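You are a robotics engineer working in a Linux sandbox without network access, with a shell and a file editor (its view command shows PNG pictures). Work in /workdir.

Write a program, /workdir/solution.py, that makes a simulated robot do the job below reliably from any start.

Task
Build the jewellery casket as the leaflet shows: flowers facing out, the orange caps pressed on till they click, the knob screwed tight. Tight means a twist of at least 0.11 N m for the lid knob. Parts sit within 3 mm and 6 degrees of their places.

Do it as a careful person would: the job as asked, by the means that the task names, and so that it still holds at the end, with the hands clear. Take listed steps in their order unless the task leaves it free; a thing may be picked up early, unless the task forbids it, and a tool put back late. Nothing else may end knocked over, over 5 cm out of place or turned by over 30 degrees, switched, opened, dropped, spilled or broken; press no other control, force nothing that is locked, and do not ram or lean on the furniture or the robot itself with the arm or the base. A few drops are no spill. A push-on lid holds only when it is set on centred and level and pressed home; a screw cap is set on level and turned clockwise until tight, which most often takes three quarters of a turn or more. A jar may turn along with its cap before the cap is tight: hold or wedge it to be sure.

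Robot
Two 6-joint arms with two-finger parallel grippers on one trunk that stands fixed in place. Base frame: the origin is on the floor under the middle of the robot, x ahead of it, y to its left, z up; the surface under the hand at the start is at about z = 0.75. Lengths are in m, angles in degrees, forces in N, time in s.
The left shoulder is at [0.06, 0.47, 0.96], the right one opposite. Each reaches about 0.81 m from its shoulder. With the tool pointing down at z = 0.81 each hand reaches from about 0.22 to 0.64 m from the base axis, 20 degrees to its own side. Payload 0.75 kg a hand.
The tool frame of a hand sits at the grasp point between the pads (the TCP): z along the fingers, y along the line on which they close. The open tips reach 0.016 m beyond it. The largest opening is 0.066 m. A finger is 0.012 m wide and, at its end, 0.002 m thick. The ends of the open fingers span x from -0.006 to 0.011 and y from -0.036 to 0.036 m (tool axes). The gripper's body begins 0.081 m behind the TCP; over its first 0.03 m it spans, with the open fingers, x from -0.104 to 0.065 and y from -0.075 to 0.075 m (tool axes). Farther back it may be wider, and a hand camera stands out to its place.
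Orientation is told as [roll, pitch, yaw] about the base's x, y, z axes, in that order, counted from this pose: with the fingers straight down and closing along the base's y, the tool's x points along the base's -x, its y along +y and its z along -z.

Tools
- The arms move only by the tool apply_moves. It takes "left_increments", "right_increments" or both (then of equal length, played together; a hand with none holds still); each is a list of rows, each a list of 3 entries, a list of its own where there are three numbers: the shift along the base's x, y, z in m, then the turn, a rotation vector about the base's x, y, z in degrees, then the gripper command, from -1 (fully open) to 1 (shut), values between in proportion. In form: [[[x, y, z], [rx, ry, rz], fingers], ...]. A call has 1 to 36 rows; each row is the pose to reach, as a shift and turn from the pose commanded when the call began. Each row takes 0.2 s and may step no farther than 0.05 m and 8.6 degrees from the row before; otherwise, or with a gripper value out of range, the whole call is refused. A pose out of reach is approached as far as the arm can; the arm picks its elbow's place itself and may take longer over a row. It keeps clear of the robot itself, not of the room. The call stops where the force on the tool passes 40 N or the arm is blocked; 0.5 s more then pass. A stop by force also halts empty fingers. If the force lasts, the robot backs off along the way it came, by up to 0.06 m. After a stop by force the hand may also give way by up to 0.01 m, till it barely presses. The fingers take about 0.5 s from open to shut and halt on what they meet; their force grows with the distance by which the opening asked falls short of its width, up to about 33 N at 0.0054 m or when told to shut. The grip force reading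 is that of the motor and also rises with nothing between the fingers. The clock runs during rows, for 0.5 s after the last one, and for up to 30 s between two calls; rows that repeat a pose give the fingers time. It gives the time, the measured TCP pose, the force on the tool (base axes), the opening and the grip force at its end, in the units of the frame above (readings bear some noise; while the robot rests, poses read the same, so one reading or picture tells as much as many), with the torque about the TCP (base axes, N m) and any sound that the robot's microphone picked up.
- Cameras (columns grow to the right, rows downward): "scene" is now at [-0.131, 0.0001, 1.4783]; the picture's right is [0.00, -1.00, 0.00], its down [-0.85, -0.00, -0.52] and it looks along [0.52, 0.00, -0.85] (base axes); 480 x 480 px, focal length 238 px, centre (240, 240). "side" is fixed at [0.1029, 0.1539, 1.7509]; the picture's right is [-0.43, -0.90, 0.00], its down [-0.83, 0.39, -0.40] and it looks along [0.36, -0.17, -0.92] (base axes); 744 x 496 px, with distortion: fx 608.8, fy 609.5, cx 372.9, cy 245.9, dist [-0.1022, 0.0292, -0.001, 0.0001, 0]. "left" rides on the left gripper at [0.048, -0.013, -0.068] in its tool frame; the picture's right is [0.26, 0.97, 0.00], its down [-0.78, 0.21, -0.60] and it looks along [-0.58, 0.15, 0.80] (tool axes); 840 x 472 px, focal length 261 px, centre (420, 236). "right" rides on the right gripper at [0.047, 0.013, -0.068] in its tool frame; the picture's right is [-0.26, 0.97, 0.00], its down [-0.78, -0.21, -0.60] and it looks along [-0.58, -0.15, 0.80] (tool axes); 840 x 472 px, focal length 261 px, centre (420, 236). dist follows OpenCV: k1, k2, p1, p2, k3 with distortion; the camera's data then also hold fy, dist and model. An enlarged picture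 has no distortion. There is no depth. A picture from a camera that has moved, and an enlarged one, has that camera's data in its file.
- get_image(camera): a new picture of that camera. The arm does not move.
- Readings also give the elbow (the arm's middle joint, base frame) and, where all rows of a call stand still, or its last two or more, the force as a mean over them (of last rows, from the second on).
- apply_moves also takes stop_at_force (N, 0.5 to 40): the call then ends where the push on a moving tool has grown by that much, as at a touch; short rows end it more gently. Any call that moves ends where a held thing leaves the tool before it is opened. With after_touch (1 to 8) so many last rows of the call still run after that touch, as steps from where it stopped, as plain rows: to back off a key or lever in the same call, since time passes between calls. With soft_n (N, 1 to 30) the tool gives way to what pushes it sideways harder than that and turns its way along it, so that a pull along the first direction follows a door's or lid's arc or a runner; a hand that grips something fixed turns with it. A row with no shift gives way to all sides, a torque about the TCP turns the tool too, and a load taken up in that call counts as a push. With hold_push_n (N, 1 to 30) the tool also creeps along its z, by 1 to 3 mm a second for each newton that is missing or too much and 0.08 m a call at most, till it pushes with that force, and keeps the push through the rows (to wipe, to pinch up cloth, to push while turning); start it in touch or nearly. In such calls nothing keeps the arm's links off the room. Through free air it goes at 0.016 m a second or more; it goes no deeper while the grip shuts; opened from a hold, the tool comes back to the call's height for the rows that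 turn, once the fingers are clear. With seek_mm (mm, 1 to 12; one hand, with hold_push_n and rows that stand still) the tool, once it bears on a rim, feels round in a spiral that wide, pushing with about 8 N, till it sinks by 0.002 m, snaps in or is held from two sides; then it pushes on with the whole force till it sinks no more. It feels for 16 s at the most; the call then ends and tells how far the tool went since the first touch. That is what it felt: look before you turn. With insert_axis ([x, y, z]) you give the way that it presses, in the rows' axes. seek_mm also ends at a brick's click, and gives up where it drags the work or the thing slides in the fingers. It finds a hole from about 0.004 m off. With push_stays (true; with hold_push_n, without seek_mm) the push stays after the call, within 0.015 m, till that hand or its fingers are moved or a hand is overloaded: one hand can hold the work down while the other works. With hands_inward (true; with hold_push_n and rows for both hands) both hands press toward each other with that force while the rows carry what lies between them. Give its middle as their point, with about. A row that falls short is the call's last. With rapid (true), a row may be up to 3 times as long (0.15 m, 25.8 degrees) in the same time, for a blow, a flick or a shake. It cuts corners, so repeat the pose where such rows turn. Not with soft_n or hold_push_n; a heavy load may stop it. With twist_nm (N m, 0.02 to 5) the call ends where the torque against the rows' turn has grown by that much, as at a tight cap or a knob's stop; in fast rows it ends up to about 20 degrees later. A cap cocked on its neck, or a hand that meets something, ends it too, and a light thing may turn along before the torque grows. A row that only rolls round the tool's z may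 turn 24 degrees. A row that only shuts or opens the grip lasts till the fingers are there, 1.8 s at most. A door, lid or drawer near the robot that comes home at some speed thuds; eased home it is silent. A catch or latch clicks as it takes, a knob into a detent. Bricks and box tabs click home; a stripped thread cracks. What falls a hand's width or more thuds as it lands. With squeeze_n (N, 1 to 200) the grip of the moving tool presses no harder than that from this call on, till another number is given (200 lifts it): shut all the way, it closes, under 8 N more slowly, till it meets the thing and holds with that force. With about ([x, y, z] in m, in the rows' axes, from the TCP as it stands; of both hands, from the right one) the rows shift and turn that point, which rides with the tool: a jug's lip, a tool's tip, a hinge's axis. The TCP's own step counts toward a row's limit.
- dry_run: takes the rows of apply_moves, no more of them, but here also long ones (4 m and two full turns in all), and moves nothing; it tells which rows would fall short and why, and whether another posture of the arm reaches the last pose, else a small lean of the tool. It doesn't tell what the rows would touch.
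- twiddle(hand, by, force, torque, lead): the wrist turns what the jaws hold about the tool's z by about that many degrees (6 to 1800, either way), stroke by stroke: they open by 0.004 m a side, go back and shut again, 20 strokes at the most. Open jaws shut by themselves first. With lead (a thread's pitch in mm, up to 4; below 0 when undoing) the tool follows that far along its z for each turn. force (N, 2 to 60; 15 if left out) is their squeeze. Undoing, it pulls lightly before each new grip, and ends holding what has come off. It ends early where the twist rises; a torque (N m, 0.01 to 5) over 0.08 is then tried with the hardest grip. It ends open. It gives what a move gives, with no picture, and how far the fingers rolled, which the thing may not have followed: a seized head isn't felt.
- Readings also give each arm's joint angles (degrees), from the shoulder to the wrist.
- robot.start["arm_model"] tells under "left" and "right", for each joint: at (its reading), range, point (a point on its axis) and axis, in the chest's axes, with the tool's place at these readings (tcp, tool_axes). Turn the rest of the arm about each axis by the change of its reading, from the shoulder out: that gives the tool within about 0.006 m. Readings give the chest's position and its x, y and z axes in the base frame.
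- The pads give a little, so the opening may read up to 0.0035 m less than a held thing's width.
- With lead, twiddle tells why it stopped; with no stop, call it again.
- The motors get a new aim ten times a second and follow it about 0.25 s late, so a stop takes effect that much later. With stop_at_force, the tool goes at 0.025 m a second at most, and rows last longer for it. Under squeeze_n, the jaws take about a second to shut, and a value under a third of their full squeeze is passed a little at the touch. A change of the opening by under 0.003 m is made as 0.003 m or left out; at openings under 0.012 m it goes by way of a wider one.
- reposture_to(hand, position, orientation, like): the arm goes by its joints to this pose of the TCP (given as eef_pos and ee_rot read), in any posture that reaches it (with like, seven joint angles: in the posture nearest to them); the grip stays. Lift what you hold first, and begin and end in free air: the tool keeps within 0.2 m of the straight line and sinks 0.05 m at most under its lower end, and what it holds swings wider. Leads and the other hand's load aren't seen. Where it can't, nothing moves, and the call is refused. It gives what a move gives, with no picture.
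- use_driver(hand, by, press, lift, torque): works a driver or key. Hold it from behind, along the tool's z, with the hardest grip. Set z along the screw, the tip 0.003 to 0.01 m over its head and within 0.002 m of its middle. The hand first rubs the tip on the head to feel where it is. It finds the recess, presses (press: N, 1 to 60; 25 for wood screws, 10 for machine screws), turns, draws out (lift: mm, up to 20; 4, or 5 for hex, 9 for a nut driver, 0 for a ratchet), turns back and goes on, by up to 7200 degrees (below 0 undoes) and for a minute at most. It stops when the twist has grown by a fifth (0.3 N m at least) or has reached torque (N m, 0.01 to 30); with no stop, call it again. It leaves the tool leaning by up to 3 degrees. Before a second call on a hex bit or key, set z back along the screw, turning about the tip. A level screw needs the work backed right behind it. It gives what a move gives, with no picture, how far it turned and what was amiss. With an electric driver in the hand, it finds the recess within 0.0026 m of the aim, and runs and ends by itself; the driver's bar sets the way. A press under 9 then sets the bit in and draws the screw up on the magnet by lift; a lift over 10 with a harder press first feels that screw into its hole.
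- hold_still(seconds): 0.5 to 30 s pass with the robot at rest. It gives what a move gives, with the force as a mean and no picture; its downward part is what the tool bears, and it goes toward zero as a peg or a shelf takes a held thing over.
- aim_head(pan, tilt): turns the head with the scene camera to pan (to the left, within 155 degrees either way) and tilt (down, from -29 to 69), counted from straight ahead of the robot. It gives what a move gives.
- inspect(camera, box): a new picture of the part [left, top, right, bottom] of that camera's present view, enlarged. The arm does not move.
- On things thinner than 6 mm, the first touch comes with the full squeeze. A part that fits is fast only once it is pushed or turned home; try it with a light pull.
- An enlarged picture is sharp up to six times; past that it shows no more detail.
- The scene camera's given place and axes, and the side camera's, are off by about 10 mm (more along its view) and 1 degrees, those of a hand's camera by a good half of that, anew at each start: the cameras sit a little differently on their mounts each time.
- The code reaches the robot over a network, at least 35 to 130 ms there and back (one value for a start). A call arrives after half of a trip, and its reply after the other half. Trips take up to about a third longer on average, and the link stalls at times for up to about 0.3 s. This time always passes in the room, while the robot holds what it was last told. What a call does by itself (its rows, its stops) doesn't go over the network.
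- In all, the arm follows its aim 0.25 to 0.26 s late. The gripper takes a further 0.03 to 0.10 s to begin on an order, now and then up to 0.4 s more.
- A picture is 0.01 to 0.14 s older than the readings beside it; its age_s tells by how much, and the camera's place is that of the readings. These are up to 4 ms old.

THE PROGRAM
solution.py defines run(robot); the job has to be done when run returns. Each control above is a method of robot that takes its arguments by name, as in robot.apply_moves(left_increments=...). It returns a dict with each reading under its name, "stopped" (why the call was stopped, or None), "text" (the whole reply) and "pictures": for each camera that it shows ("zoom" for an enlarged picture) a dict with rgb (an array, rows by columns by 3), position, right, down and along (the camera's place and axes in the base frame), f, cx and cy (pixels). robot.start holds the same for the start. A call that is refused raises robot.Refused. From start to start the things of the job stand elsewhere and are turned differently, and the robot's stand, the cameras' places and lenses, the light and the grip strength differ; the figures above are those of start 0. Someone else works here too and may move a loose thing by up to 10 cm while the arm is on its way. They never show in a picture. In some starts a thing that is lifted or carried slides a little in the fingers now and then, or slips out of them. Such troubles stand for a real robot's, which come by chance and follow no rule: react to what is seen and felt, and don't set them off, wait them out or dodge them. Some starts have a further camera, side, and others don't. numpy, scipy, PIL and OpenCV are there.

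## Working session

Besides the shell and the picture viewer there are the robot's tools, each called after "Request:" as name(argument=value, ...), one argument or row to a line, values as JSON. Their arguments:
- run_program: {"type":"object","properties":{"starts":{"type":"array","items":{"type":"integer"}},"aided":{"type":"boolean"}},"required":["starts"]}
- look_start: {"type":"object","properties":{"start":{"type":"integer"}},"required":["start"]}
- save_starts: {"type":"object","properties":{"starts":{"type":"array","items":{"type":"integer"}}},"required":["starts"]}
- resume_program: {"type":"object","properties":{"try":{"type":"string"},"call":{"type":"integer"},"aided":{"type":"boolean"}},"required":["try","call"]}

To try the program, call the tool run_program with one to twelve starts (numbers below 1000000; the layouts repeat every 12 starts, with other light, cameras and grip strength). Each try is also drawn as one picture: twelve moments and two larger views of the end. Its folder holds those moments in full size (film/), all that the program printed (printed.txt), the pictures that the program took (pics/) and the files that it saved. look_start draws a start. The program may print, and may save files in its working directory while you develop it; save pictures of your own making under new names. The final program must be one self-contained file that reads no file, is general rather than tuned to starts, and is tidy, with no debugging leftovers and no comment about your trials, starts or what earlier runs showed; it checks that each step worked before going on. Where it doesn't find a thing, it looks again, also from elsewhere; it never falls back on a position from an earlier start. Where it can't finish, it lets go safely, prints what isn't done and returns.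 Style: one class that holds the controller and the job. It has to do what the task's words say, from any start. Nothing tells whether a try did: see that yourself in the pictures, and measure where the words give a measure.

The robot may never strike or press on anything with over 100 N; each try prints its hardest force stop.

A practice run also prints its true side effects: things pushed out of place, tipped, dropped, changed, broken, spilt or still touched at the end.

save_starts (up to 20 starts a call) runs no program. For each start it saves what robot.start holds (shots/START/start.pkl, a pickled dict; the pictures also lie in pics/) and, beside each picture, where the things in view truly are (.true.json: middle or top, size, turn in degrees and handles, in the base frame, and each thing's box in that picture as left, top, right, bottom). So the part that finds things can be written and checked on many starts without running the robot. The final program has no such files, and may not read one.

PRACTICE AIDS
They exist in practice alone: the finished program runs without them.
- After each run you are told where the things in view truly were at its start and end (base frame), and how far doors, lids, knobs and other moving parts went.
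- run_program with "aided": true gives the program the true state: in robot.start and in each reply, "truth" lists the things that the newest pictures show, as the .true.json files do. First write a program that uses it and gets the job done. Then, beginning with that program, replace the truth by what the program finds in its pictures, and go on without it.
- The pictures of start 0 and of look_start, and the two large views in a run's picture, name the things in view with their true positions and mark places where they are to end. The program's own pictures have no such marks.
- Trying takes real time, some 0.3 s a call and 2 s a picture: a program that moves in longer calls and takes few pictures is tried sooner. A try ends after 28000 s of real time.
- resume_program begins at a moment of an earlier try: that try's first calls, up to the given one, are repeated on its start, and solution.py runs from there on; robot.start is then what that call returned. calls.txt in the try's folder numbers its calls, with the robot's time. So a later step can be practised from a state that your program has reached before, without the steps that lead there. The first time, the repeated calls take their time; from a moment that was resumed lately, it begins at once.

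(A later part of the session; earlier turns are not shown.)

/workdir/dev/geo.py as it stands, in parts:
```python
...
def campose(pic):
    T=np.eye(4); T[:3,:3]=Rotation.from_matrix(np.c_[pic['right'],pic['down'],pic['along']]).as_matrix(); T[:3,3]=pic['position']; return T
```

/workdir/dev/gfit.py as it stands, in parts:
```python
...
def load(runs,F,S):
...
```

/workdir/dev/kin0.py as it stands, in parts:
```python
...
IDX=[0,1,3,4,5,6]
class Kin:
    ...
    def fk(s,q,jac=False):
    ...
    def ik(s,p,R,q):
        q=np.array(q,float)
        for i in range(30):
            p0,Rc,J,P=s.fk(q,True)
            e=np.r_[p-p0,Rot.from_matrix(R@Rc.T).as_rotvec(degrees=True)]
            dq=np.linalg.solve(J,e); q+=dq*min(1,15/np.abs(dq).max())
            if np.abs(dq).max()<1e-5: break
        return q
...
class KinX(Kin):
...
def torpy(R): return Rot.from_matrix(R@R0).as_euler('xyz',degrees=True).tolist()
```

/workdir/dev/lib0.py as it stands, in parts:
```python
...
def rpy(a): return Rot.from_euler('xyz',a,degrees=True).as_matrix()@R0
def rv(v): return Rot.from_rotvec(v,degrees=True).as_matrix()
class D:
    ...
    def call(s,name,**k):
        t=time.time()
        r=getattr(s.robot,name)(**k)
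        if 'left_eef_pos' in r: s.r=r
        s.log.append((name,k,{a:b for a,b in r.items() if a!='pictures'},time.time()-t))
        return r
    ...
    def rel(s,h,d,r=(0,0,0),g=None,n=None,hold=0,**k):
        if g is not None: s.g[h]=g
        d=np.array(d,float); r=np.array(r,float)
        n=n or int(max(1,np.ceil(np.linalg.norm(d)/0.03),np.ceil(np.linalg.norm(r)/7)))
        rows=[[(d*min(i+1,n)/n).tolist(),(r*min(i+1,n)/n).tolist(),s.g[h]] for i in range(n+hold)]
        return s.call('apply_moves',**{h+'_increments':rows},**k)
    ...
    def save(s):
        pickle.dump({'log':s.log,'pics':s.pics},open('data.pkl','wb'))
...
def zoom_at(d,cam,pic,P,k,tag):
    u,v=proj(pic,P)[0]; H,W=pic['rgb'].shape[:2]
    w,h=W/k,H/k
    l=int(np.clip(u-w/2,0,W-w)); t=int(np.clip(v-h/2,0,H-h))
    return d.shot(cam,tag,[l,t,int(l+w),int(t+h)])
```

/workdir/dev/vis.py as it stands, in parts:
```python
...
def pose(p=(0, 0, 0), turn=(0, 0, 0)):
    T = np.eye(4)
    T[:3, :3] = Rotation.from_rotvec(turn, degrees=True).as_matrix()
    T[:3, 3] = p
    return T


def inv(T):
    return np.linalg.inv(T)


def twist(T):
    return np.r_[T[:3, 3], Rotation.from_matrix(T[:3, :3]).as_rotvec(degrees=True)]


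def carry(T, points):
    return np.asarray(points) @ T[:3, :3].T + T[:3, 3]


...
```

```bash
cd /workdir/dev; cat > t4.py <<'EOF'
from geo import *
import pickle
from kin0 import KinX,IDX,rpy
from scipy.optimize import least_squares
np.set_printoptions(precision=2,suppress=True,linewidth=200)
st=pickle.load(open('../shots/0/start.pkl','rb')); st['chest position']=np.array([0,0,0.96])
def T_(k,q):
    p,R=k.fk(q); T=np.eye(4); T[:3,:3]=R; T[:3,3]=p; return T
def grav(k,q):
    p,R,J,P=k.fk(q,True); A=J[3:].T
    # masses at link centres
    pts=[(P[1]+P[2])/2,(P[2]+P[4])/2,P[4]+R[:,2]*0.09+R[:,0]*-0.01]; m=[0.8,0.75,0.75]; first=[1,3,5]
    tau=np.zeros(6)
    for c,mm,f in zip(pts,m,first):
        for j in range(f+1): tau[j]+=A[j]@np.cross(c-P[j],[0,0,-9.81*mm])
    return tau
for run in ('007_start5','007_start7'):
  D=pickle.load(open(f'/tmp/{run}.pkl','rb'))
  for h in ('left','right'):
    k=KinX(st,h); R=[d for d in D if d['h']==h and d['tag']!='s' and d['share']>0.25 and ('_p' in d['tag'] or 'g-1' in d['tag'])]
    Ms=[]
    for d in R:
        T=np.eye(4); T[:3,:3]=rpy(d['state'][h+'_ee_rot']); T[:3,3]=d['state'][h+'_eef_pos']; Ms.append(twist(inv(T)@d['Tr']))
    M=np.mean(Ms,0); M=pose(M[:3],M[3:])
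    Q=[k.ik((d['Tr']@inv(M))[:3,3],(d['Tr']@inv(M))[:3,:3],d['q0']) for d in R]; G=[grav(k,q) for q in Q]
    for flex in (0,1):
        def res(x,raw=False):
            o=[]
            for d,q,g in zip(R,Q,G):
                T=T_(k,q+x[:6]+flex*x[12:18]*g)@M@pose(x[6:9]*1e-3,x[9:12])
                o.append(twist(inv(T)@d['T'])*[1e3,1e3,1e3,1,1,1])
            if raw: return np.array(o)
            return np.r_[(np.array(o)/[.5,.5,.5,.15,.15,.15]).ravel(),x[:6]/3,x[6:9]/6,x[9:12]/0.7,x[12:18]/1]
        r=least_squares(res,np.zeros(18),loss='soft_l1')
        print(run,h,len(R),'off',r.x[:6],'mount',r.x[6:12],'flex',r.x[12:],'rms',np.sqrt((res(r.x,True)**2).mean(0)))
    print(res(r.x,True)); print(np.array(G)[:3])
EOF
python3 t4.py
```

```text
007_start5 left 10 off [-1.13  0.83 -1.32  1.77  2.33 -2.72] mount [ 2.   -4.48 -0.84  0.76 -0.21 -0.04] flex [0. 0. 0. 0. 0. 0.] rms [0.84 0.67 0.41 0.18 0.2  0.18]
007_start5 left 10 off [-1.12  1.38 -1.76  1.77  2.28 -2.72] mount [ 2.05 -4.3  -1.13  0.77 -0.23 -0.06] flex [-0.   -0.08  0.15 -0.29  0.18 -0.  ] rms [0.88 0.67 0.21 0.19 0.2  0.17]
[[ 1.12 -0.32 -0.16 -0.1  -0.06  0.07]
 [ 0.16 -0.24  0.14 -0.05 -0.09 -0.08]
 [ 0.19 -0.29 -0.26  0.02 -0.    0.04]
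 [-0.27 -0.27 -0.34 -0.14  0.41  0.01]
 [-0.58  0.31  0.12  0.29 -0.02 -0.34]
 [-0.11  0.98 -0.01  0.44 -0.28 -0.19]
 [-1.74 -0.3  -0.01 -0.16  0.37  0.28]
 [-0.93 -0.62 -0.02  0.02  0.11  0.06]
 [ 1.23  1.42  0.43  0.08 -0.02 -0.11]
 [ 0.74  0.77  0.12 -0.02 -0.09  0.16]]
[[ 0.    5.66  2.96  0.04  0.04 -0.  ]
 [ 0.    5.96  3.03  0.05 -0.05 -0.  ]
 [ 0.    6.06  3.12 -0.05  0.04  0.  ]]
007_start5 right 10 off [-0.06 -0.79  1.16  0.73 -1.    5.79] mount [ 1.97  0.93  1.02 -0.17 -0.16  0.04] flex [0. 0. 0. 0. 0. 0.] rms [0.51 0.69 0.54 0.18 0.15 0.13]
007_start5 right 10 off [-0.06 -1.44  0.92  0.72 -0.93  5.79] mount [ 2.05  0.7   1.47 -0.19 -0.18  0.02] flex [ 0.    0.09  0.07  0.44  0.06 -0.  ] rms [0.51 0.59 0.34 0.21 0.13 0.1 ]
[[-0.25 -0.25  0.05 -0.06  0.06  0.05]
 [ 0.94  0.25 -0.2  -0.02 -0.18 -0.03]
 [-0.23  0.15  0.79  0.13  0.14  0.06]
 [-0.04  1.01  0.03  0.31  0.02 -0.18]
 [-0.19 -0.18 -0.41 -0.29  0.18 -0.05]
 [ 0.78 -0.7  -0.18 -0.44 -0.23 -0.05]
 [-0.77  0.26 -0.09  0.05  0.04  0.2 ]
 [ 0.32  1.07  0.31  0.2  -0.13 -0.12]
 [ 0.31 -0.36 -0.27 -0.06 -0.05  0.04]
 [-0.4  -0.69  0.28 -0.01  0.06  0.08]]
[[ 0.    6.58  3.11  0.05  0.04 -0.  ]
 [ 0.    7.04  3.24 -0.05  0.04  0.  ]
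 [ 0.    6.96  3.14  0.05 -0.06 -0.  ]]
007_start7 left 10 off [-1.5   0.01 -0.23  3.06  0.73 -1.89] mount [  2.29   0.18 -13.69   0.56  -0.32  -0.14] flex [0. 0. 0. 0. 0. 0.] rms [0.59 0.46 0.33 0.08 0.19 0.16]
007_start7 left 10 off [-1.5  -0.15 -0.86  3.08  0.75 -1.9 ] mount [  2.29   0.17 -13.6    0.55  -0.29  -0.13] flex [ 0.    0.03  0.21  0.16 -0.18  0.01] rms [0.57 0.46 0.34 0.08 0.18 0.16]
[[ 0.5  -0.86 -0.16 -0.18 -0.1   0.05]
 [ 0.32 -0.14 -0.02  0.03 -0.18 -0.09]
 [ 0.13 -0.19 -0.38 -0.08 -0.04  0.01]
 [ 0.03 -0.04  0.02  0.02  0.26  0.26]
 [-0.1  -0.03 -0.04  0.02 -0.3  -0.36]
 [-0.65  0.03 -0.24  0.15 -0.14 -0.19]
 [-0.68 -0.11 -0.08 -0.02  0.28 -0.02]
 [-1.27  0.38  0.95  0.05  0.1   0.11]
 [ 0.48  1.06  0.15  0.05  0.05  0.01]
 [ 0.29  0.14  0.17 -0.04  0.08  0.09]]
[[ 0.    5.1   2.94  0.04  0.05 -0.  ]
 [ 0.    5.48  2.98  0.06 -0.05 -0.  ]
 [ 0.    5.59  3.06 -0.06  0.03  0.  ]]
007_start7 right 10 off [-1.11 -0.06 -0.32  2.28  0.86 -0.55] mount [-6.02 -5.96 -7.67  0.24 -0.16 -0.09] flex [0. 0. 0. 0. 0. 0.] rms [0.6  0.55 0.24 0.09 0.18 0.18]
007_start7 right 10 off [-1.11  0.01 -1.31  2.3   0.86 -0.55] mount [-6.05 -5.87 -7.7   0.23 -0.16 -0.09] flex [-0.   -0.01  0.31 -0.22  0.1   0.01] rms [0.58 0.49 0.28 0.09 0.17 0.18]
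[[-0.71  0.15 -0.22 -0.01  0.14  0.03]
 [ 0.1   0.21 -0.25  0.01 -0.05 -0.02]
 [ 0.18 -0.05  0.22  0.05  0.02 -0.01]
 [-0.2  -0.2   0.39 -0.02 -0.2  -0.24]
 [-0.19 -0.21  0.09  0.    0.28  0.14]
 [ 0.54 -0.47 -0.62 -0.08  0.17  0.28]
 [ 0.48 -0.49  0.05 -0.07 -0.33 -0.13]
 [ 0.98  0.41  0.2   0.12 -0.12 -0.34]
 [-1.07 -0.03  0.12 -0.12  0.06  0.11]
 [-0.25  1.28 -0.17  0.18 -0.03  0.03]]
[[ 0.    7.22  3.2   0.06  0.03 -0.  ]
 [ 0.    7.66  3.31 -0.05  0.04  0.  ]
 [ 0.    7.53  3.2   0.05 -0.07 -0.  ]]
```

```bash
cd /workdir/dev; cat > t5.py <<'EOF'
import pickle,numpy as np,cv2
from PIL import Image
D=pickle.load(open('../runs/007_start5/data.pkl','rb'))
P={p['tag']:p for p in D['pics']}
for t in ('left_g-1','left_g-0.3','left_g0.4','left_g0.85','left_g1'): print(t,P[t]['state']['left_finger_gap'])
ims=[]
for t in ('left_p7','left_g0.4','right_p7','right_g0.4'):
    a=P[t]['rgb'].astype(float)/255
    a=(a**0.45*255).astype(np.uint8)
    ims.append(cv2.resize(a[130:,100:740],None,fx=1.5,fy=1.5,interpolation=cv2.INTER_CUBIC))
Image.fromarray(np.vstack([np.hstack(ims[:2]),np.hstack(ims[2:])])).save('/tmp/s.png')
EOF
python3 t5.py
```

```text
left_g-1 0.066
left_g-0.3 0.0431
left_g0.4 0.0201
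left_g0.85 0.004
left_g1 0.0
```

View /tmp/s.png

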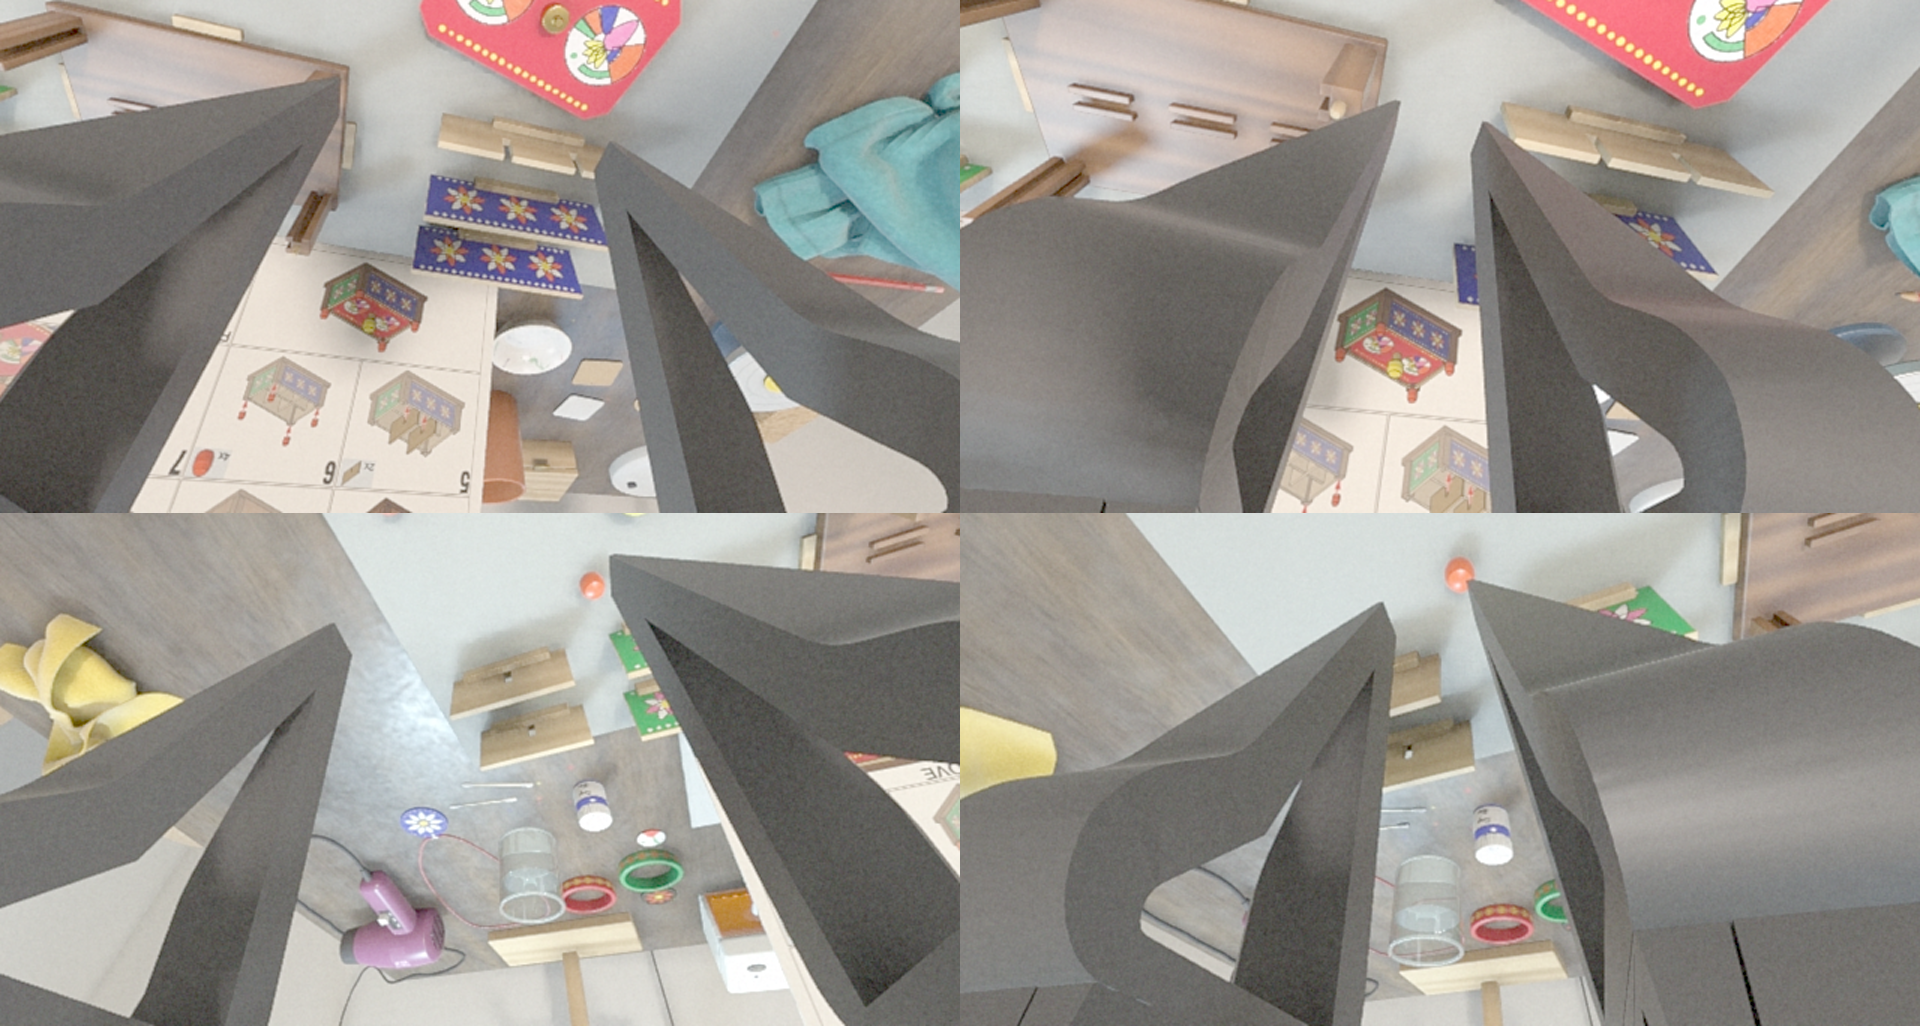

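```bash
cd /workdir/dev; cat > t6.py <<'EOF'
from geo import *
import pickle
from kin0 import rpy
from scipy.optimize import least_squares
np.set_printoptions(precision=1,suppress=True,linewidth=200)
D=pickle.load(open('../runs/007_start5/data.pkl','rb')); P={p['tag']:p for p in D['pics']}
def rep(p,h):
    T=np.eye(4); T[:3,:3]=rpy(p['state'][h+'_ee_rot']); T[:3,3]=p['state'][h+'_eef_pos']; return inv(T)@campose(p)
M={'left':rep(P['left_p7'],'left')@pose(np.array([2,-4.48,-.84])*1e-3,[.76,-.21,-.04]),'right':rep(P['right_p7'],'right')@pose(np.array([1.97,.93,1.02])*1e-3,[-.17,-.16,.04])}
obs={'A':[('left',33,610,143),('left',-33,340,78),('left',10,525,122),('left',-10,435,101),('right',-33,335,625-513),('right',33,612,556-513),('right',-10,423,603-513),('right',10,510,580-513)],
'B':[('left',33,596,178),('left',-33,337,120),('left',10,511,160),('right',-33,351,657-513),('right',33,611,592-513),('right',-10,436,635-513)],
'H':[('left',33,629,210),('left',-33,303,145),('left',10,532,197),('right',-33,318,690-513),('right',33,647,621-513),('right',-10,413,672-513)],
'K':[('left',33,830,338),('left',-33,105,203),('left',10,650,297),('left',-10,360,248),('right',33,835,643-513),('right',10,575,692-513),('right',-10,272,757-513),('right',-33,110,790-513)]}
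for n,o in obs.items():
    def res(x):
        r=[]
        for h,y,X,Y in o:
            c=carry(inv(M[h]),np.array([x[0],y+np.sign(y)*x[1],x[2]])*1e-3)
            r+=list(c[:2]/c[2]*260.9+[420,236]-[100+X/1.5,130+Y/1.5])
        return r
    r=least_squares(res,[0,0,0]); print(n,r.x,np.array(res(r.x)))
def onplane(h,y,X,Y):
    d=M[h][:3,:3]@np.array([(100+X/1.5-420)/260.9,(130+Y/1.5-236)/260.9,1]); o=M[h][:3,3]*1e3
    return o+d*(y-o[1])/d[1]
for pt in [('left',33,668,512),('left',-33,133,512),('left',10,530,512),('right',-33,268,512),('left',10,700,325),('left',10,745,365),('left',10,775,420),('left',10,785,480),('right',-10,200,775-513),('right',-10,140,805-513),('right',-10,112,860-513),('right',-10,108,920-513),('right',-10,125,975-513),('right',-10,190,1005-513)]: print(pt,onplane(*pt))
print(M['left'][:3,3]*1e3,M['right'][:3,3]*1e3)
EOF
python3 t6.py
```

```text
A [ 6.6  1.3 19.7] [-5.1 -0.5 -4.8  1.3 -4.6  0.5 -3.7  0.9 -2.4 -1.7 -3.2 -0.6 -4.  -1.  -1.6 -0.4]
B [-1.5  0.1 15.6] [-4.8 -2.1 -3.9 -0.6 -4.  -2.2 -3.5 -0.5 -1.3  2.8 -3.5  1.2]
H [-0.7  3.6  1.7] [-7.8  1.2 -6.6  0.4 -5.4 -2.8 -3.3  0.7 -1.4 -1.  -3.6 -0.9]
K [ 19.1   6.5 -38.2] [-19.2  -7.4  -7.9   2.2 -11.7   0.7 -12.8   0.3  -3.4   0.8  -6.9   2.1  -7.1  -2.3 -13.   -2.4]
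('left', 33, 668, 512) [ -9.9  33.  -50. ]
('left', -33, 133, 512) [-11.5 -33.  -53.5]
('left', 10, 530, 512) [ -2.8  10.  -52.8]
('right', -33, 268, 512) [-18.8 -33.  -52.6]
('left', 10, 700, 325) [ 33.   10.  -50.7]
('left', 10, 745, 365) [ 34.7  10.  -54.2]
('left', 10, 775, 420) [ 34.7  10.  -57. ]
('left', 10, 785, 480) [ 33.5  10.  -59.2]
('right', -10, 200, 262) [ 28.  -10.  -49.2]
('right', -10, 140, 292) [ 30. -10. -53.]
('right', -10, 112, 347) [ 29.3 -10.  -56. ]
('right', -10, 108, 407) [ 27.4 -10.  -58.3]
('right', -10, 125, 462) [ 24.7 -10.  -60. ]
('right', -10, 190, 492) [ 19.5 -10.  -60.1]
[ 52.9 -10.4 -65.5] [ 44.6  15.  -67. ]
```

```bash
cd /workdir/dev; cat > t7.py <<'EOF'
from geo import *
import pickle
from kin0 import KinX,IDX,rpy
np.set_printoptions(precision=2,suppress=True,linewidth=200)
st=pickle.load(open('../shots/0/start.pkl','rb')); st['chest position']=np.array([0,0,0.96]); k=KinX(st,'left')
for run in ('007_start5','007_start7'):
    D=pickle.load(open(f'../runs/{run}/data.pkl','rb')); R=[p for p in D['pics'] if p['tag']=='s']
    Ms=[]
    for p in R:
        T=np.eye(4); T[:3,:3]=rpy(p['state']['left_ee_rot']); T[:3,3]=p['state']['left_eef_pos']; Ms.append(twist(inv(T)@campose(p)))
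    M=np.mean(Ms,0); M=pose(M[:3],M[3:]); print(R[0]['qc'])
    for i,p in enumerate(R):
        T=campose(p)@inv(M); q=k.ik(T[:3,3],T[:3,:3],p['qc'])
        if i==0: q0=q; print(p['qc']-q)
        J=k.fk(q,True)[2].copy(); J[:3]*=180/np.pi
        tau=J.T@np.r_[p['state']['left_mean force'],p['state']['left_moment']] if 'left_mean force' in p['state'] else J.T@np.r_[p['state']['left_ft_force'],p['state']['left_moment']]
        print('%5.2f'%(p['qc']-R[0]['qc']).sum(),q-q0,tau)
EOF
python3 t7.py
```

```text
[ 40.25  32.17  77.51  13.04  61.14 -55.15]
[ 0.25 -0.51 -0.47  0.07 -0.38 -0.15]
 0.00 [0. 0. 0. 0. 0. 0.] [ 0.1   0.32  1.88 -0.13  1.41  0.02]
 0.15 [ 0.01  0.03 -0.05  0.   -0.01  0.  ] [ 0.35  0.22  1.45 -0.04  1.11  0.01]
 0.30 [ 0.02  0.03 -0.05  0.   -0.02 -0.  ] [-0.13  0.43  1.47 -0.24  1.01 -0.03]
 0.45 [ 0.03  0.06 -0.1   0.01 -0.02  0.  ] [ 0.14  0.18  1.26 -0.08  0.99 -0.02]
 0.60 [ 0.04  0.06 -0.11 -0.   -0.04  0.02] [ 0.35 -0.09  0.71  0.06  0.65  0.02]
 0.75 [ 0.14  0.11 -0.14 -0.05 -0.57  0.5 ] [-0.03  0.21  0.61 -0.04  0.31  0.  ]
 0.90 [ 0.15  0.11 -0.13 -0.06 -0.56  0.5 ] [-0.2   0.29  0.58 -0.07  0.24  0.02]
 1.05 [ 0.15  0.13 -0.13 -0.06 -0.55  0.49] [-0.12  0.06  0.66 -0.06  0.36  0.04]
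 1.20 [ 0.18  0.15 -0.18 -0.19 -0.51  1.12] [-0.35  0.03  0.9  -0.19  0.6  -0.03]
 1.05 [ 0.19  0.16 -0.2  -0.19 -0.49  1.12] [0.37 0.1  1.   0.06 0.7  0.01]
 0.90 [ 0.24  0.15 -0.22 -0.21 -0.14  0.96] [ 0.2   0.6   1.55 -0.07  0.87  0.02]
 0.75 [ 0.24  0.16 -0.22 -0.21 -0.15  0.95] [-0.14 -0.03  0.85 -0.11  0.58  0.02]
 0.60 [ 0.24  0.19 -0.27 -0.21 -0.12  0.95] [ 0.25 -0.27  0.59  0.04  0.5   0.01]
 0.45 [ 0.23  0.15 -0.13 -0.2  -0.51  0.41] [-0.1  -0.79 -0.59 -0.   -0.03 -0.01]
 0.30 [ 0.23  0.16 -0.1  -0.19 -0.52  0.41] [-0.   -0.5  -0.15  0.01  0.11  0.  ]
 0.15 [ 0.23  0.17 -0.11 -0.19 -0.52  0.41] [0.11 0.17 0.4  0.01 0.25 0.03]
 0.00 [ 0.23  0.15 -0.1   0.12 -0.51 -0.16] [ 0.42 -0.35  0.48  0.06  0.47  0.03]
-0.15 [ 0.23  0.17 -0.11  0.12 -0.51 -0.15] [ 0.32 -0.    0.37  0.03  0.24  0.01]
-0.30 [ 0.22  0.18 -0.11  0.13 -0.51 -0.16] [-0.15  0.09  0.57 -0.1   0.33  0.01]
-0.15 [ 0.22  0.19 -0.12  0.13 -0.49 -0.16] [ 0.17  0.1   0.57 -0.08  0.36 -0.05]
 0.00 [ 0.22  0.2  -0.12  0.13 -0.49 -0.16] [ 0.41  0.09  0.23  0.06  0.1  -0.02]
 0.15 [ 0.22  0.26 -0.2   0.1  -0.24 -0.13] [ 0.49 -0.17  0.74  0.11  0.56  0.02]
 0.30 [ 0.23  0.27 -0.23  0.09 -0.2  -0.13] [-0.15 -0.08  0.59 -0.04  0.41  0.04]
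 0.45 [ 0.24  0.29 -0.23  0.08 -0.07 -0.12] [-0.26 -0.36 -0.14 -0.03 -0.06  0.01]
 0.60 [ 0.23  0.3  -0.23  0.08 -0.06 -0.13] [-0.16  0.07  0.08 -0.02 -0.05  0.03]
 0.75 [ 0.21  0.26 -0.07  0.09 -0.02 -0.19] [-0.12  0.11  0.11  0.03 -0.05  0.02]
 0.90 [ 0.22  0.31 -0.17  0.04  0.27 -0.17] [-0.01 -0.34  0.05  0.04  0.09  0.02]
 1.05 [ 0.21  0.28 -0.11 -0.01  0.48 -0.15] [ 0.02 -0.22 -0.11  0.08 -0.09  0.03]
 1.20 [ 0.21  0.29 -0.13 -0.02  0.51 -0.14] [-0.04 -0.03  0.31 -0.    0.14  0.  ]
 1.05 [ 0.2   0.29 -0.11 -0.02  0.51 -0.15] [-0.06 -0.21 -0.18  0.02 -0.16 -0.01]
 0.90 [ 0.2   0.3  -0.12 -0.03  0.52 -0.15] [-0.15 -0.25  0.56 -0.06  0.44  0.01]
 0.75 [ 0.22  0.3  -0.1  -0.02  0.28 -0.14] [-0.14 -0.32 -0.49  0.05 -0.15  0.04]
 0.60 [ 0.22  0.31 -0.1  -0.02  0.28 -0.15] [-0.11 -0.42 -0.56  0.02 -0.19 -0.01]
 0.45 [ 0.22  0.31 -0.1  -0.02  0.28 -0.15] [ 0.11  0.7   1.72 -0.09  0.96  0.03]
 0.30 [ 0.21  0.32 -0.11 -0.02  0.27 -0.16] [0.1  0.52 0.58 0.01 0.28 0.03]
 0.15 [ 0.22  0.34 -0.15 -0.03  0.27 -0.15] [ 0.02 -0.33  0.4   0.    0.51  0.03]
 0.00 [ 0.21  0.39 -0.43 -0.04  0.22 -0.15] [ 0.25 -0.46  0.64 -0.01  0.71 -0.04]
-0.15 [ 0.2   0.39 -0.42 -0.04  0.09 -0.16] [ 0.4  -0.04  0.49  0.14  0.48  0.03]
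-0.30 [ 0.2   0.41 -0.46 -0.02  0.09 -0.18] [-0.4  -0.14  0.67 -0.2   0.61 -0.  ]
-0.15 [ 0.19  0.42 -0.47 -0.01  0.09 -0.19] [ 0.32 -0.38  0.72  0.05  0.79 -0.01]
 0.00 [ 0.2   0.42 -0.46 -0.01  0.   -0.2 ] [-0.11 -1.29 -1.25  0.09 -0.35 -0.  ]
[ 35.51  26.56  87.17  14.35  58.24 -61.21]
[ 0.25 -0.16 -0.82 -0.02 -0.16 -0.04]
 0.00 [0. 0. 0. 0. 0. 0.] [ 0.19  0.16  1.94 -0.11  1.45  0.02]
 0.15 [ 0.19  0.05 -0.11  0.01 -0.01 -0.  ] [ 0.02  0.11  1.71 -0.17  1.26  0.02]
 0.30 [ 0.27  0.05 -0.17  0.01 -0.01  0.01] [ 0.02  0.11  1.52 -0.16  1.14 -0.02]
 0.45 [ 0.32  0.17 -0.39  0.1  -0.03 -0.27] [-0.03  0.4   1.95 -0.25  1.22  0.02]
 0.60 [ 0.63  0.19 -0.47 -0.01 -0.03 -0.09] [-0.09  0.49  2.24 -0.27  1.35 -0.04]
 0.75 [ 0.87  0.24 -0.52 -0.11 -0.03  0.21] [0.25 0.05 1.48 0.   0.94 0.05]
 0.90 [ 1.    0.3  -0.63 -0.2   0.06  0.24] [0.68 0.53 2.22 0.03 1.28 0.02]
 1.05 [ 1.11  0.33 -0.66 -0.23  0.05  0.23] [-0.1   0.5   1.89 -0.16  1.02  0.04]
 1.20 [ 1.3   0.3  -0.61 -0.23  0.02  0.26] [-0.02  0.46  1.11 -0.1   0.55  0.01]
 1.05 [ 1.31  0.33 -0.63 -0.24  0.02  0.27] [ 0.17  0.06  0.55  0.02  0.43 -0.03]
 0.90 [ 1.3   0.33 -0.62 -0.24  0.01  0.2 ] [ 1.09 -0.13  1.55  0.26  1.15  0.04]
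 0.75 [ 1.2   0.36 -0.72 -0.24  0.08  0.04] [ 0.27 -0.57  0.34  0.04  0.45 -0.01]
 0.60 [ 1.11  0.41 -0.65 -0.16 -0.16  0.07] [ 0.24 -1.21 -1.26  0.24 -0.28  0.01]
 0.45 [ 0.89  0.38 -0.62 -0.15 -0.16  0.01] [ 0.52 -0.43  0.41  0.11  0.54 -0.03]
 0.30 [ 0.77  0.36 -0.53 -0.13 -0.24 -0.13] [ 0.05 -0.29  0.07 -0.03  0.14  0.01]
 0.15 [ 0.72  0.41 -0.58 -0.27 -0.18  0.07] [ 0.32 -0.18 -0.12  0.19 -0.05  0.02]
 0.00 [ 0.55  0.41 -0.58 -0.28 -0.15  0.08] [ 0.17 -0.36 -0.08  0.1   0.05  0.01]
-0.15 [ 0.39  0.42 -0.57 -0.31 -0.18  0.06] [ 0.25 -0.04  0.36  0.08  0.2   0.04]
-0.30 [ 0.19  0.44 -0.54 -0.19 -0.25  0.01] [ 0.25 -0.32 -0.6   0.11 -0.17 -0.03]
-0.15 [ 0.17  0.45 -0.51 -0.18 -0.26 -0.  ] [-0.12 -0.21 -0.49 -0.03 -0.16 -0.03]
 0.00 [ 0.18  0.46 -0.46 -0.06 -0.33 -0.11] [ 0.43 -0.69 -0.98  0.17 -0.27 -0.05]
 0.15 [ 0.18  0.48 -0.46 -0.07 -0.32 -0.1 ] [-0.12 -0.24 -0.47 -0.03 -0.14  0.  ]
 0.30 [ 0.18  0.5  -0.46 -0.06 -0.32 -0.1 ] [-0.14 -0.08  0.17 -0.13  0.19 -0.05]
 0.45 [ 0.19  0.5  -0.56  0.34 -0.1  -0.18] [-0.22  0.48  1.99 -0.32  1.07  0.02]
 0.60 [ 0.18  0.5  -0.59  0.35 -0.08 -0.19] [ 0.41  0.23  1.09 -0.02  0.59 -0.01]
 0.75 [ 0.18  0.53 -0.66  0.35 -0.01 -0.2 ] [ 0.16  0.79  1.83 -0.2   0.88 -0.02]
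 0.90 [ 0.18  0.5  -0.62  0.76 -0.01 -0.18] [-0.35  0.07  0.35 -0.18  0.23 -0.  ]
 1.05 [ 0.19  0.53 -0.59  0.76 -0.06  0.05] [ 0.42 -0.15  0.2   0.07  0.16 -0.04]
 1.20 [ 0.21  0.53 -0.59  0.76 -0.05  0.07] [ 0.05 -0.01  0.34 -0.02  0.16  0.01]
 1.05 [ 0.21  0.53 -0.6   0.77 -0.03  0.06] [-0.13 -0.1   0.38 -0.12  0.27 -0.01]
 0.90 [ 0.21  0.56 -0.61  0.81 -0.03  0.06] [-0.12 -0.34 -0.25 -0.08  0.04 -0.05]
 0.75 [ 0.21  0.56 -0.57  0.82 -0.07  0.06] [-0.08 -0.03  0.12 -0.07  0.19 -0.01]
 0.60 [ 0.2   0.61 -0.64  0.3  -0.05  0.24] [-0.06 -0.54 -0.18 -0.    0.16 -0.01]
 0.45 [ 0.2   0.61 -0.64  0.35 -0.04  0.25] [-0.06 -0.03  0.29 -0.1   0.27 -0.01]
 0.30 [ 0.2   0.61 -0.62  0.38 -0.06  0.12] [-0.05 -0.55 -0.26 -0.02  0.04 -0.03]
 0.15 [ 0.2   0.6  -0.59  0.   -0.07  0.03] [ 0.38 -0.69 -0.89  0.23 -0.27  0.  ]
 0.00 [ 0.2   0.62 -0.57  0.03 -0.08  0.03] [ 0.03 -0.81 -0.92  0.09 -0.27  0.02]
-0.15 [ 0.2   0.62 -0.52  0.03 -0.1   0.03] [ 0.62 -0.8  -0.94  0.31 -0.23  0.01]
-0.30 [ 0.19  0.57 -0.5  -0.52 -0.06  0.09] [ 0.02 -0.33  0.08  0.04  0.21  0.02]
-0.15 [ 0.2   0.59 -0.51 -0.46 -0.07  0.1 ] [ 0.53  0.27  0.63  0.05  0.32 -0.03]
 0.00 [ 0.25  0.63 -0.56 -0.44 -0.07  0.1 ] [-0.38  0.06  0.47 -0.17  0.27 -0.01]
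```

```bash
cd /workdir
cat > solution.py <<'EOF'
import sys, os
sys.path.insert(0,'/workdir/dev')
from kin0 import *
np.set_printoptions(precision=2,suppress=True,linewidth=200)
def run(robot):
    d=D(robot); rng=np.random.default_rng(1)
    F=[np.array(t['centre']) for t in robot.start['truth'] if t['name']=='casket frame'][0]; F[2]=0.758
    st=dict(robot.start); st['chest position']=np.array([0,0,0.96])
    K={h:KinX(st,h) for h in ('left','right')}
    def to(h,p,R):
        try: return d.call('reposture_to',hand=h,position=list(map(float,p)),orientation=torpy(R))
        except robot.Refused as e: d.p('refused',h,p,e)
    to('right',[0.27,-0.4,0.98],rpy([0,0,0]))
    h='left'; k=K[h]
    if F[1]>0.12:
        pic=robot.start['pictures']['scene']; a,r,dn=[np.array(pic[x]) for x in('along','right','down')]
        c=np.array([0.22,0.08,1.08])
        for name,R in (('y',np.c_[dn,a,np.cross(dn,a)]),('y2',np.c_[-dn,-a,np.cross(dn,a)]),('x',np.c_[-a,dn,np.cross(-a,dn)]),('x2',np.c_[a,-dn,np.cross(-a,dn)])):
            R=Rot.from_matrix(R).as_matrix()
            if to(h,c,R):
                for g in ((-1,0.85) if name[0]=='x' else (0.85,)):
                    d.rel(h,[0,0,0],g=g,hold=2)
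                    zoom_at(d,'scene',pic,c-R[:,2]*0.07,3,name)
    p=F+[0.0,0.0,0.13]; R=rv([-15,0,0])@rpy([0,0,-90]); r=to(h,p,R)
    qc=k.ik(p,R,np.array(r[h+'_joint angles'])[IDX]); cur=[p,R]
    def play(Q):
        rows=[]
        for q in Q:
            p,R=k.fk(q); rows.append([(p-cur[0]).tolist(),Rot.from_matrix(R@cur[1].T).as_rotvec(degrees=True).tolist(),-1])
        cur[:]=p,R
        r=d.call('apply_moves',left_increments=rows)
        return k.ik(*d.pose(h),Q[-1])
    def err(q,g):
        p,R=k.fk(q); p2,R2=k.fk(g); return np.r_[(p-p2)*1e3,Rot.from_matrix(R@R2.T).as_rotvec(degrees=True)]
    E=np.array([0.9,-2.6,-1.2,1.2,1.2,1.2])
    for prof in ((1,1,0.5,0),(1,1,0.4,0.1,0,0)) if F[1]<0.12 else ((1,0),):
        d.p('profile',prof)
        for i in range(14):
            g=qc+(rng.standard_normal(6)*[0.15,0.15,0.15,0.3,0.3,0.4] if i>4 else 0)
            q=play([g+E*w for w in prof]); d.p(i,g-q,err(q,g))
    db=np.array([0.17,0.9,0.27,0.13,0.2,0.25]); b=np.array([0,-1.1,-0.4,0,0,0])
    c=g.copy()
    for i in range(6):
        g=q+rng.standard_normal(6)*[0.15,0.15,0.15,0.3,0.3,0.4]; d.p('goal',g-q)
        for it in range(6):
            e=g-q; s=np.where(np.abs(e)>0.05,np.sign(e),0); c=np.where(s!=0,g,q)+b+db*s
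            q1=play([c-[0,0.8*(s[1] or 1),0,0,0,0],c] if F[1]<0.12 else [c]); mv=q1-q
            b=np.where((np.abs(mv)>0.05)|(s!=0),0.4*b+0.6*(c-q1-db*np.where(np.abs(mv)>0.05,np.sign(mv),s)),b); q=q1
            d.p(' ',g-q,err(q,g),b)
    d.save()
EOF
```

```text
(no output)
```

Request:
run_program(
  starts=[5,7],
  aided=true,
)

```text
start 5: the program ran to its end; ended at 83 s after 66 calls; force stops 0; side effects: none; picture: runs/008_start5/film.png
truly, at the start (base frame, m): long painted panel middle [0.506, 0.325, 0.783], turned -90.0 degrees; long painted panel middle [0.451, 0.325, 0.783], turned -90.0 degrees; short painted panel middle [0.506, -0.075, 0.783], turned -90.0 degrees; short painted panel middle [0.446, -0.075, 0.783], turned -90.0 degrees; long divider middle [0.396, 0.325, 0.779], turned -90.0 degrees; short divider middle [0.506, -0.2, 0.779], turned -90.0 degrees; short divider middle [0.446, -0.2, 0.779], turned -90.0 degrees; painted lid middle [0.308, 0.304, 0.78], turned -105.0 degrees; corner cap middle [0.301, -0.224, 0.767], turned 123.0 degrees; corner cap middle [0.398, -0.124, 0.767], turned 71.0 degrees; corner cap middle [0.334, 0.013, 0.767], turned -95.0 degrees; corner cap middle [0.357, -0.025, 0.767], turned 34.0 degrees; lid knob middle [0.348, -0.088, 0.769], turned -174.0 degrees; grey project board middle [0.391, 0.1, 0.759], turned -90.0 degrees; casket frame middle [0.436, 0.1, 0.792], turned -90.0 degrees; casket leaflet middle [0.64, 0.13, 0.874], turned -90.0 degrees
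truly, at the end (base frame, m): long painted panel middle [0.506, 0.325, 0.783], turned -90.0 degrees; long painted panel middle [0.451, 0.325, 0.783], turned -90.0 degrees; short painted panel middle [0.506, -0.075, 0.783], turned -90.0 degrees; short painted panel middle [0.446, -0.075, 0.783], turned -90.0 degrees; long divider middle [0.396, 0.325, 0.779], turned -90.0 degrees; short divider middle [0.506, -0.2, 0.779], turned -90.0 degrees; short divider middle [0.446, -0.2, 0.779], turned -90.0 degrees; painted lid middle [0.308, 0.304, 0.78], turned -105.0 degrees; corner cap middle [0.301, -0.224, 0.767], turned 123.0 degrees; corner cap middle [0.398, -0.124, 0.767], turned 71.0 degrees; corner cap middle [0.334, 0.013, 0.767], turned -95.0 degrees; corner cap middle [0.357, -0.025, 0.767], turned 34.0 degrees; lid knob middle [0.348, -0.088, 0.769], turned -174.0 degrees; casket frame middle [0.436, 0.1, 0.792], turned -90.0 degrees; grey project board middle [0.391, 0.1, 0.759], turned -90.0 degrees; casket leaflet middle [0.64, 0.13, 0.874], turned -90.0 degrees

start 7: the program ran to its end; ended at 72 s after 68 calls; force stops 0; side effects: none; picture: runs/008_start7/film.png
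truly, at the start (base frame, m): long painted panel middle [0.506, 0.375, 0.783], turned -90.0 degrees; long painted panel middle [0.451, 0.375, 0.783], turned -90.0 degrees; short painted panel middle [0.506, -0.025, 0.783], turned -90.0 degrees; short painted panel middle [0.446, -0.025, 0.783], turned -90.0 degrees; long divider middle [0.396, 0.375, 0.779], turned -90.0 degrees; short divider middle [0.506, -0.15, 0.779], turned -90.0 degrees; short divider middle [0.446, -0.15, 0.779], turned -90.0 degrees; painted lid middle [0.289, 0.354, 0.78], turned -56.0 degrees; corner cap middle [0.324, -0.182, 0.767], turned -95.0 degrees; corner cap middle [0.395, -0.2, 0.767], turned -118.0 degrees; corner cap middle [0.326, 0.06, 0.767], turned 23.0 degrees; corner cap middle [0.414, -0.053, 0.767], turned 73.0 degrees; lid knob middle [0.289, 0.021, 0.769], turned -177.0 degrees; casket frame middle [0.436, 0.15, 0.792], turned -90.0 degrees; grey project board middle [0.391, 0.15, 0.759], turned -90.0 degrees; blue paint jar lid middle [0.625, -0.125, 0.785], turned -80.0 degrees
truly, at the end (base frame, m): long painted panel middle [0.506, 0.375, 0.783], turned -90.0 degrees; long painted panel middle [0.451, 0.375, 0.783], turned -90.0 degrees; short painted panel middle [0.506, -0.025, 0.783], turned -90.0 degrees; short painted panel middle [0.446, -0.025, 0.783], turned -90.0 degrees; long divider middle [0.396, 0.375, 0.779], turned -90.0 degrees; short divider middle [0.506, -0.15, 0.779], turned -90.0 degrees; short divider middle [0.446, -0.15, 0.779], turned -90.0 degrees; painted lid middle [0.289, 0.354, 0.78], turned -56.0 degrees; corner cap middle [0.324, -0.182, 0.767], turned -95.0 degrees; corner cap middle [0.395, -0.2, 0.767], turned -118.0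 degrees; corner cap middle [0.326, 0.06, 0.767], turned 23.0 degrees; corner cap middle [0.414, -0.053, 0.767], turned 73.0 degrees; lid knob middle [0.289, 0.021, 0.769], turned -177.0 degrees; casket frame middle [0.436, 0.15, 0.792], turned -90.0 degrees; grey project board middle [0.391, 0.15, 0.759], turned -90.0 degrees; casket leaflet middle [0.64, 0.18, 0.874], turned -90.0 degrees
```

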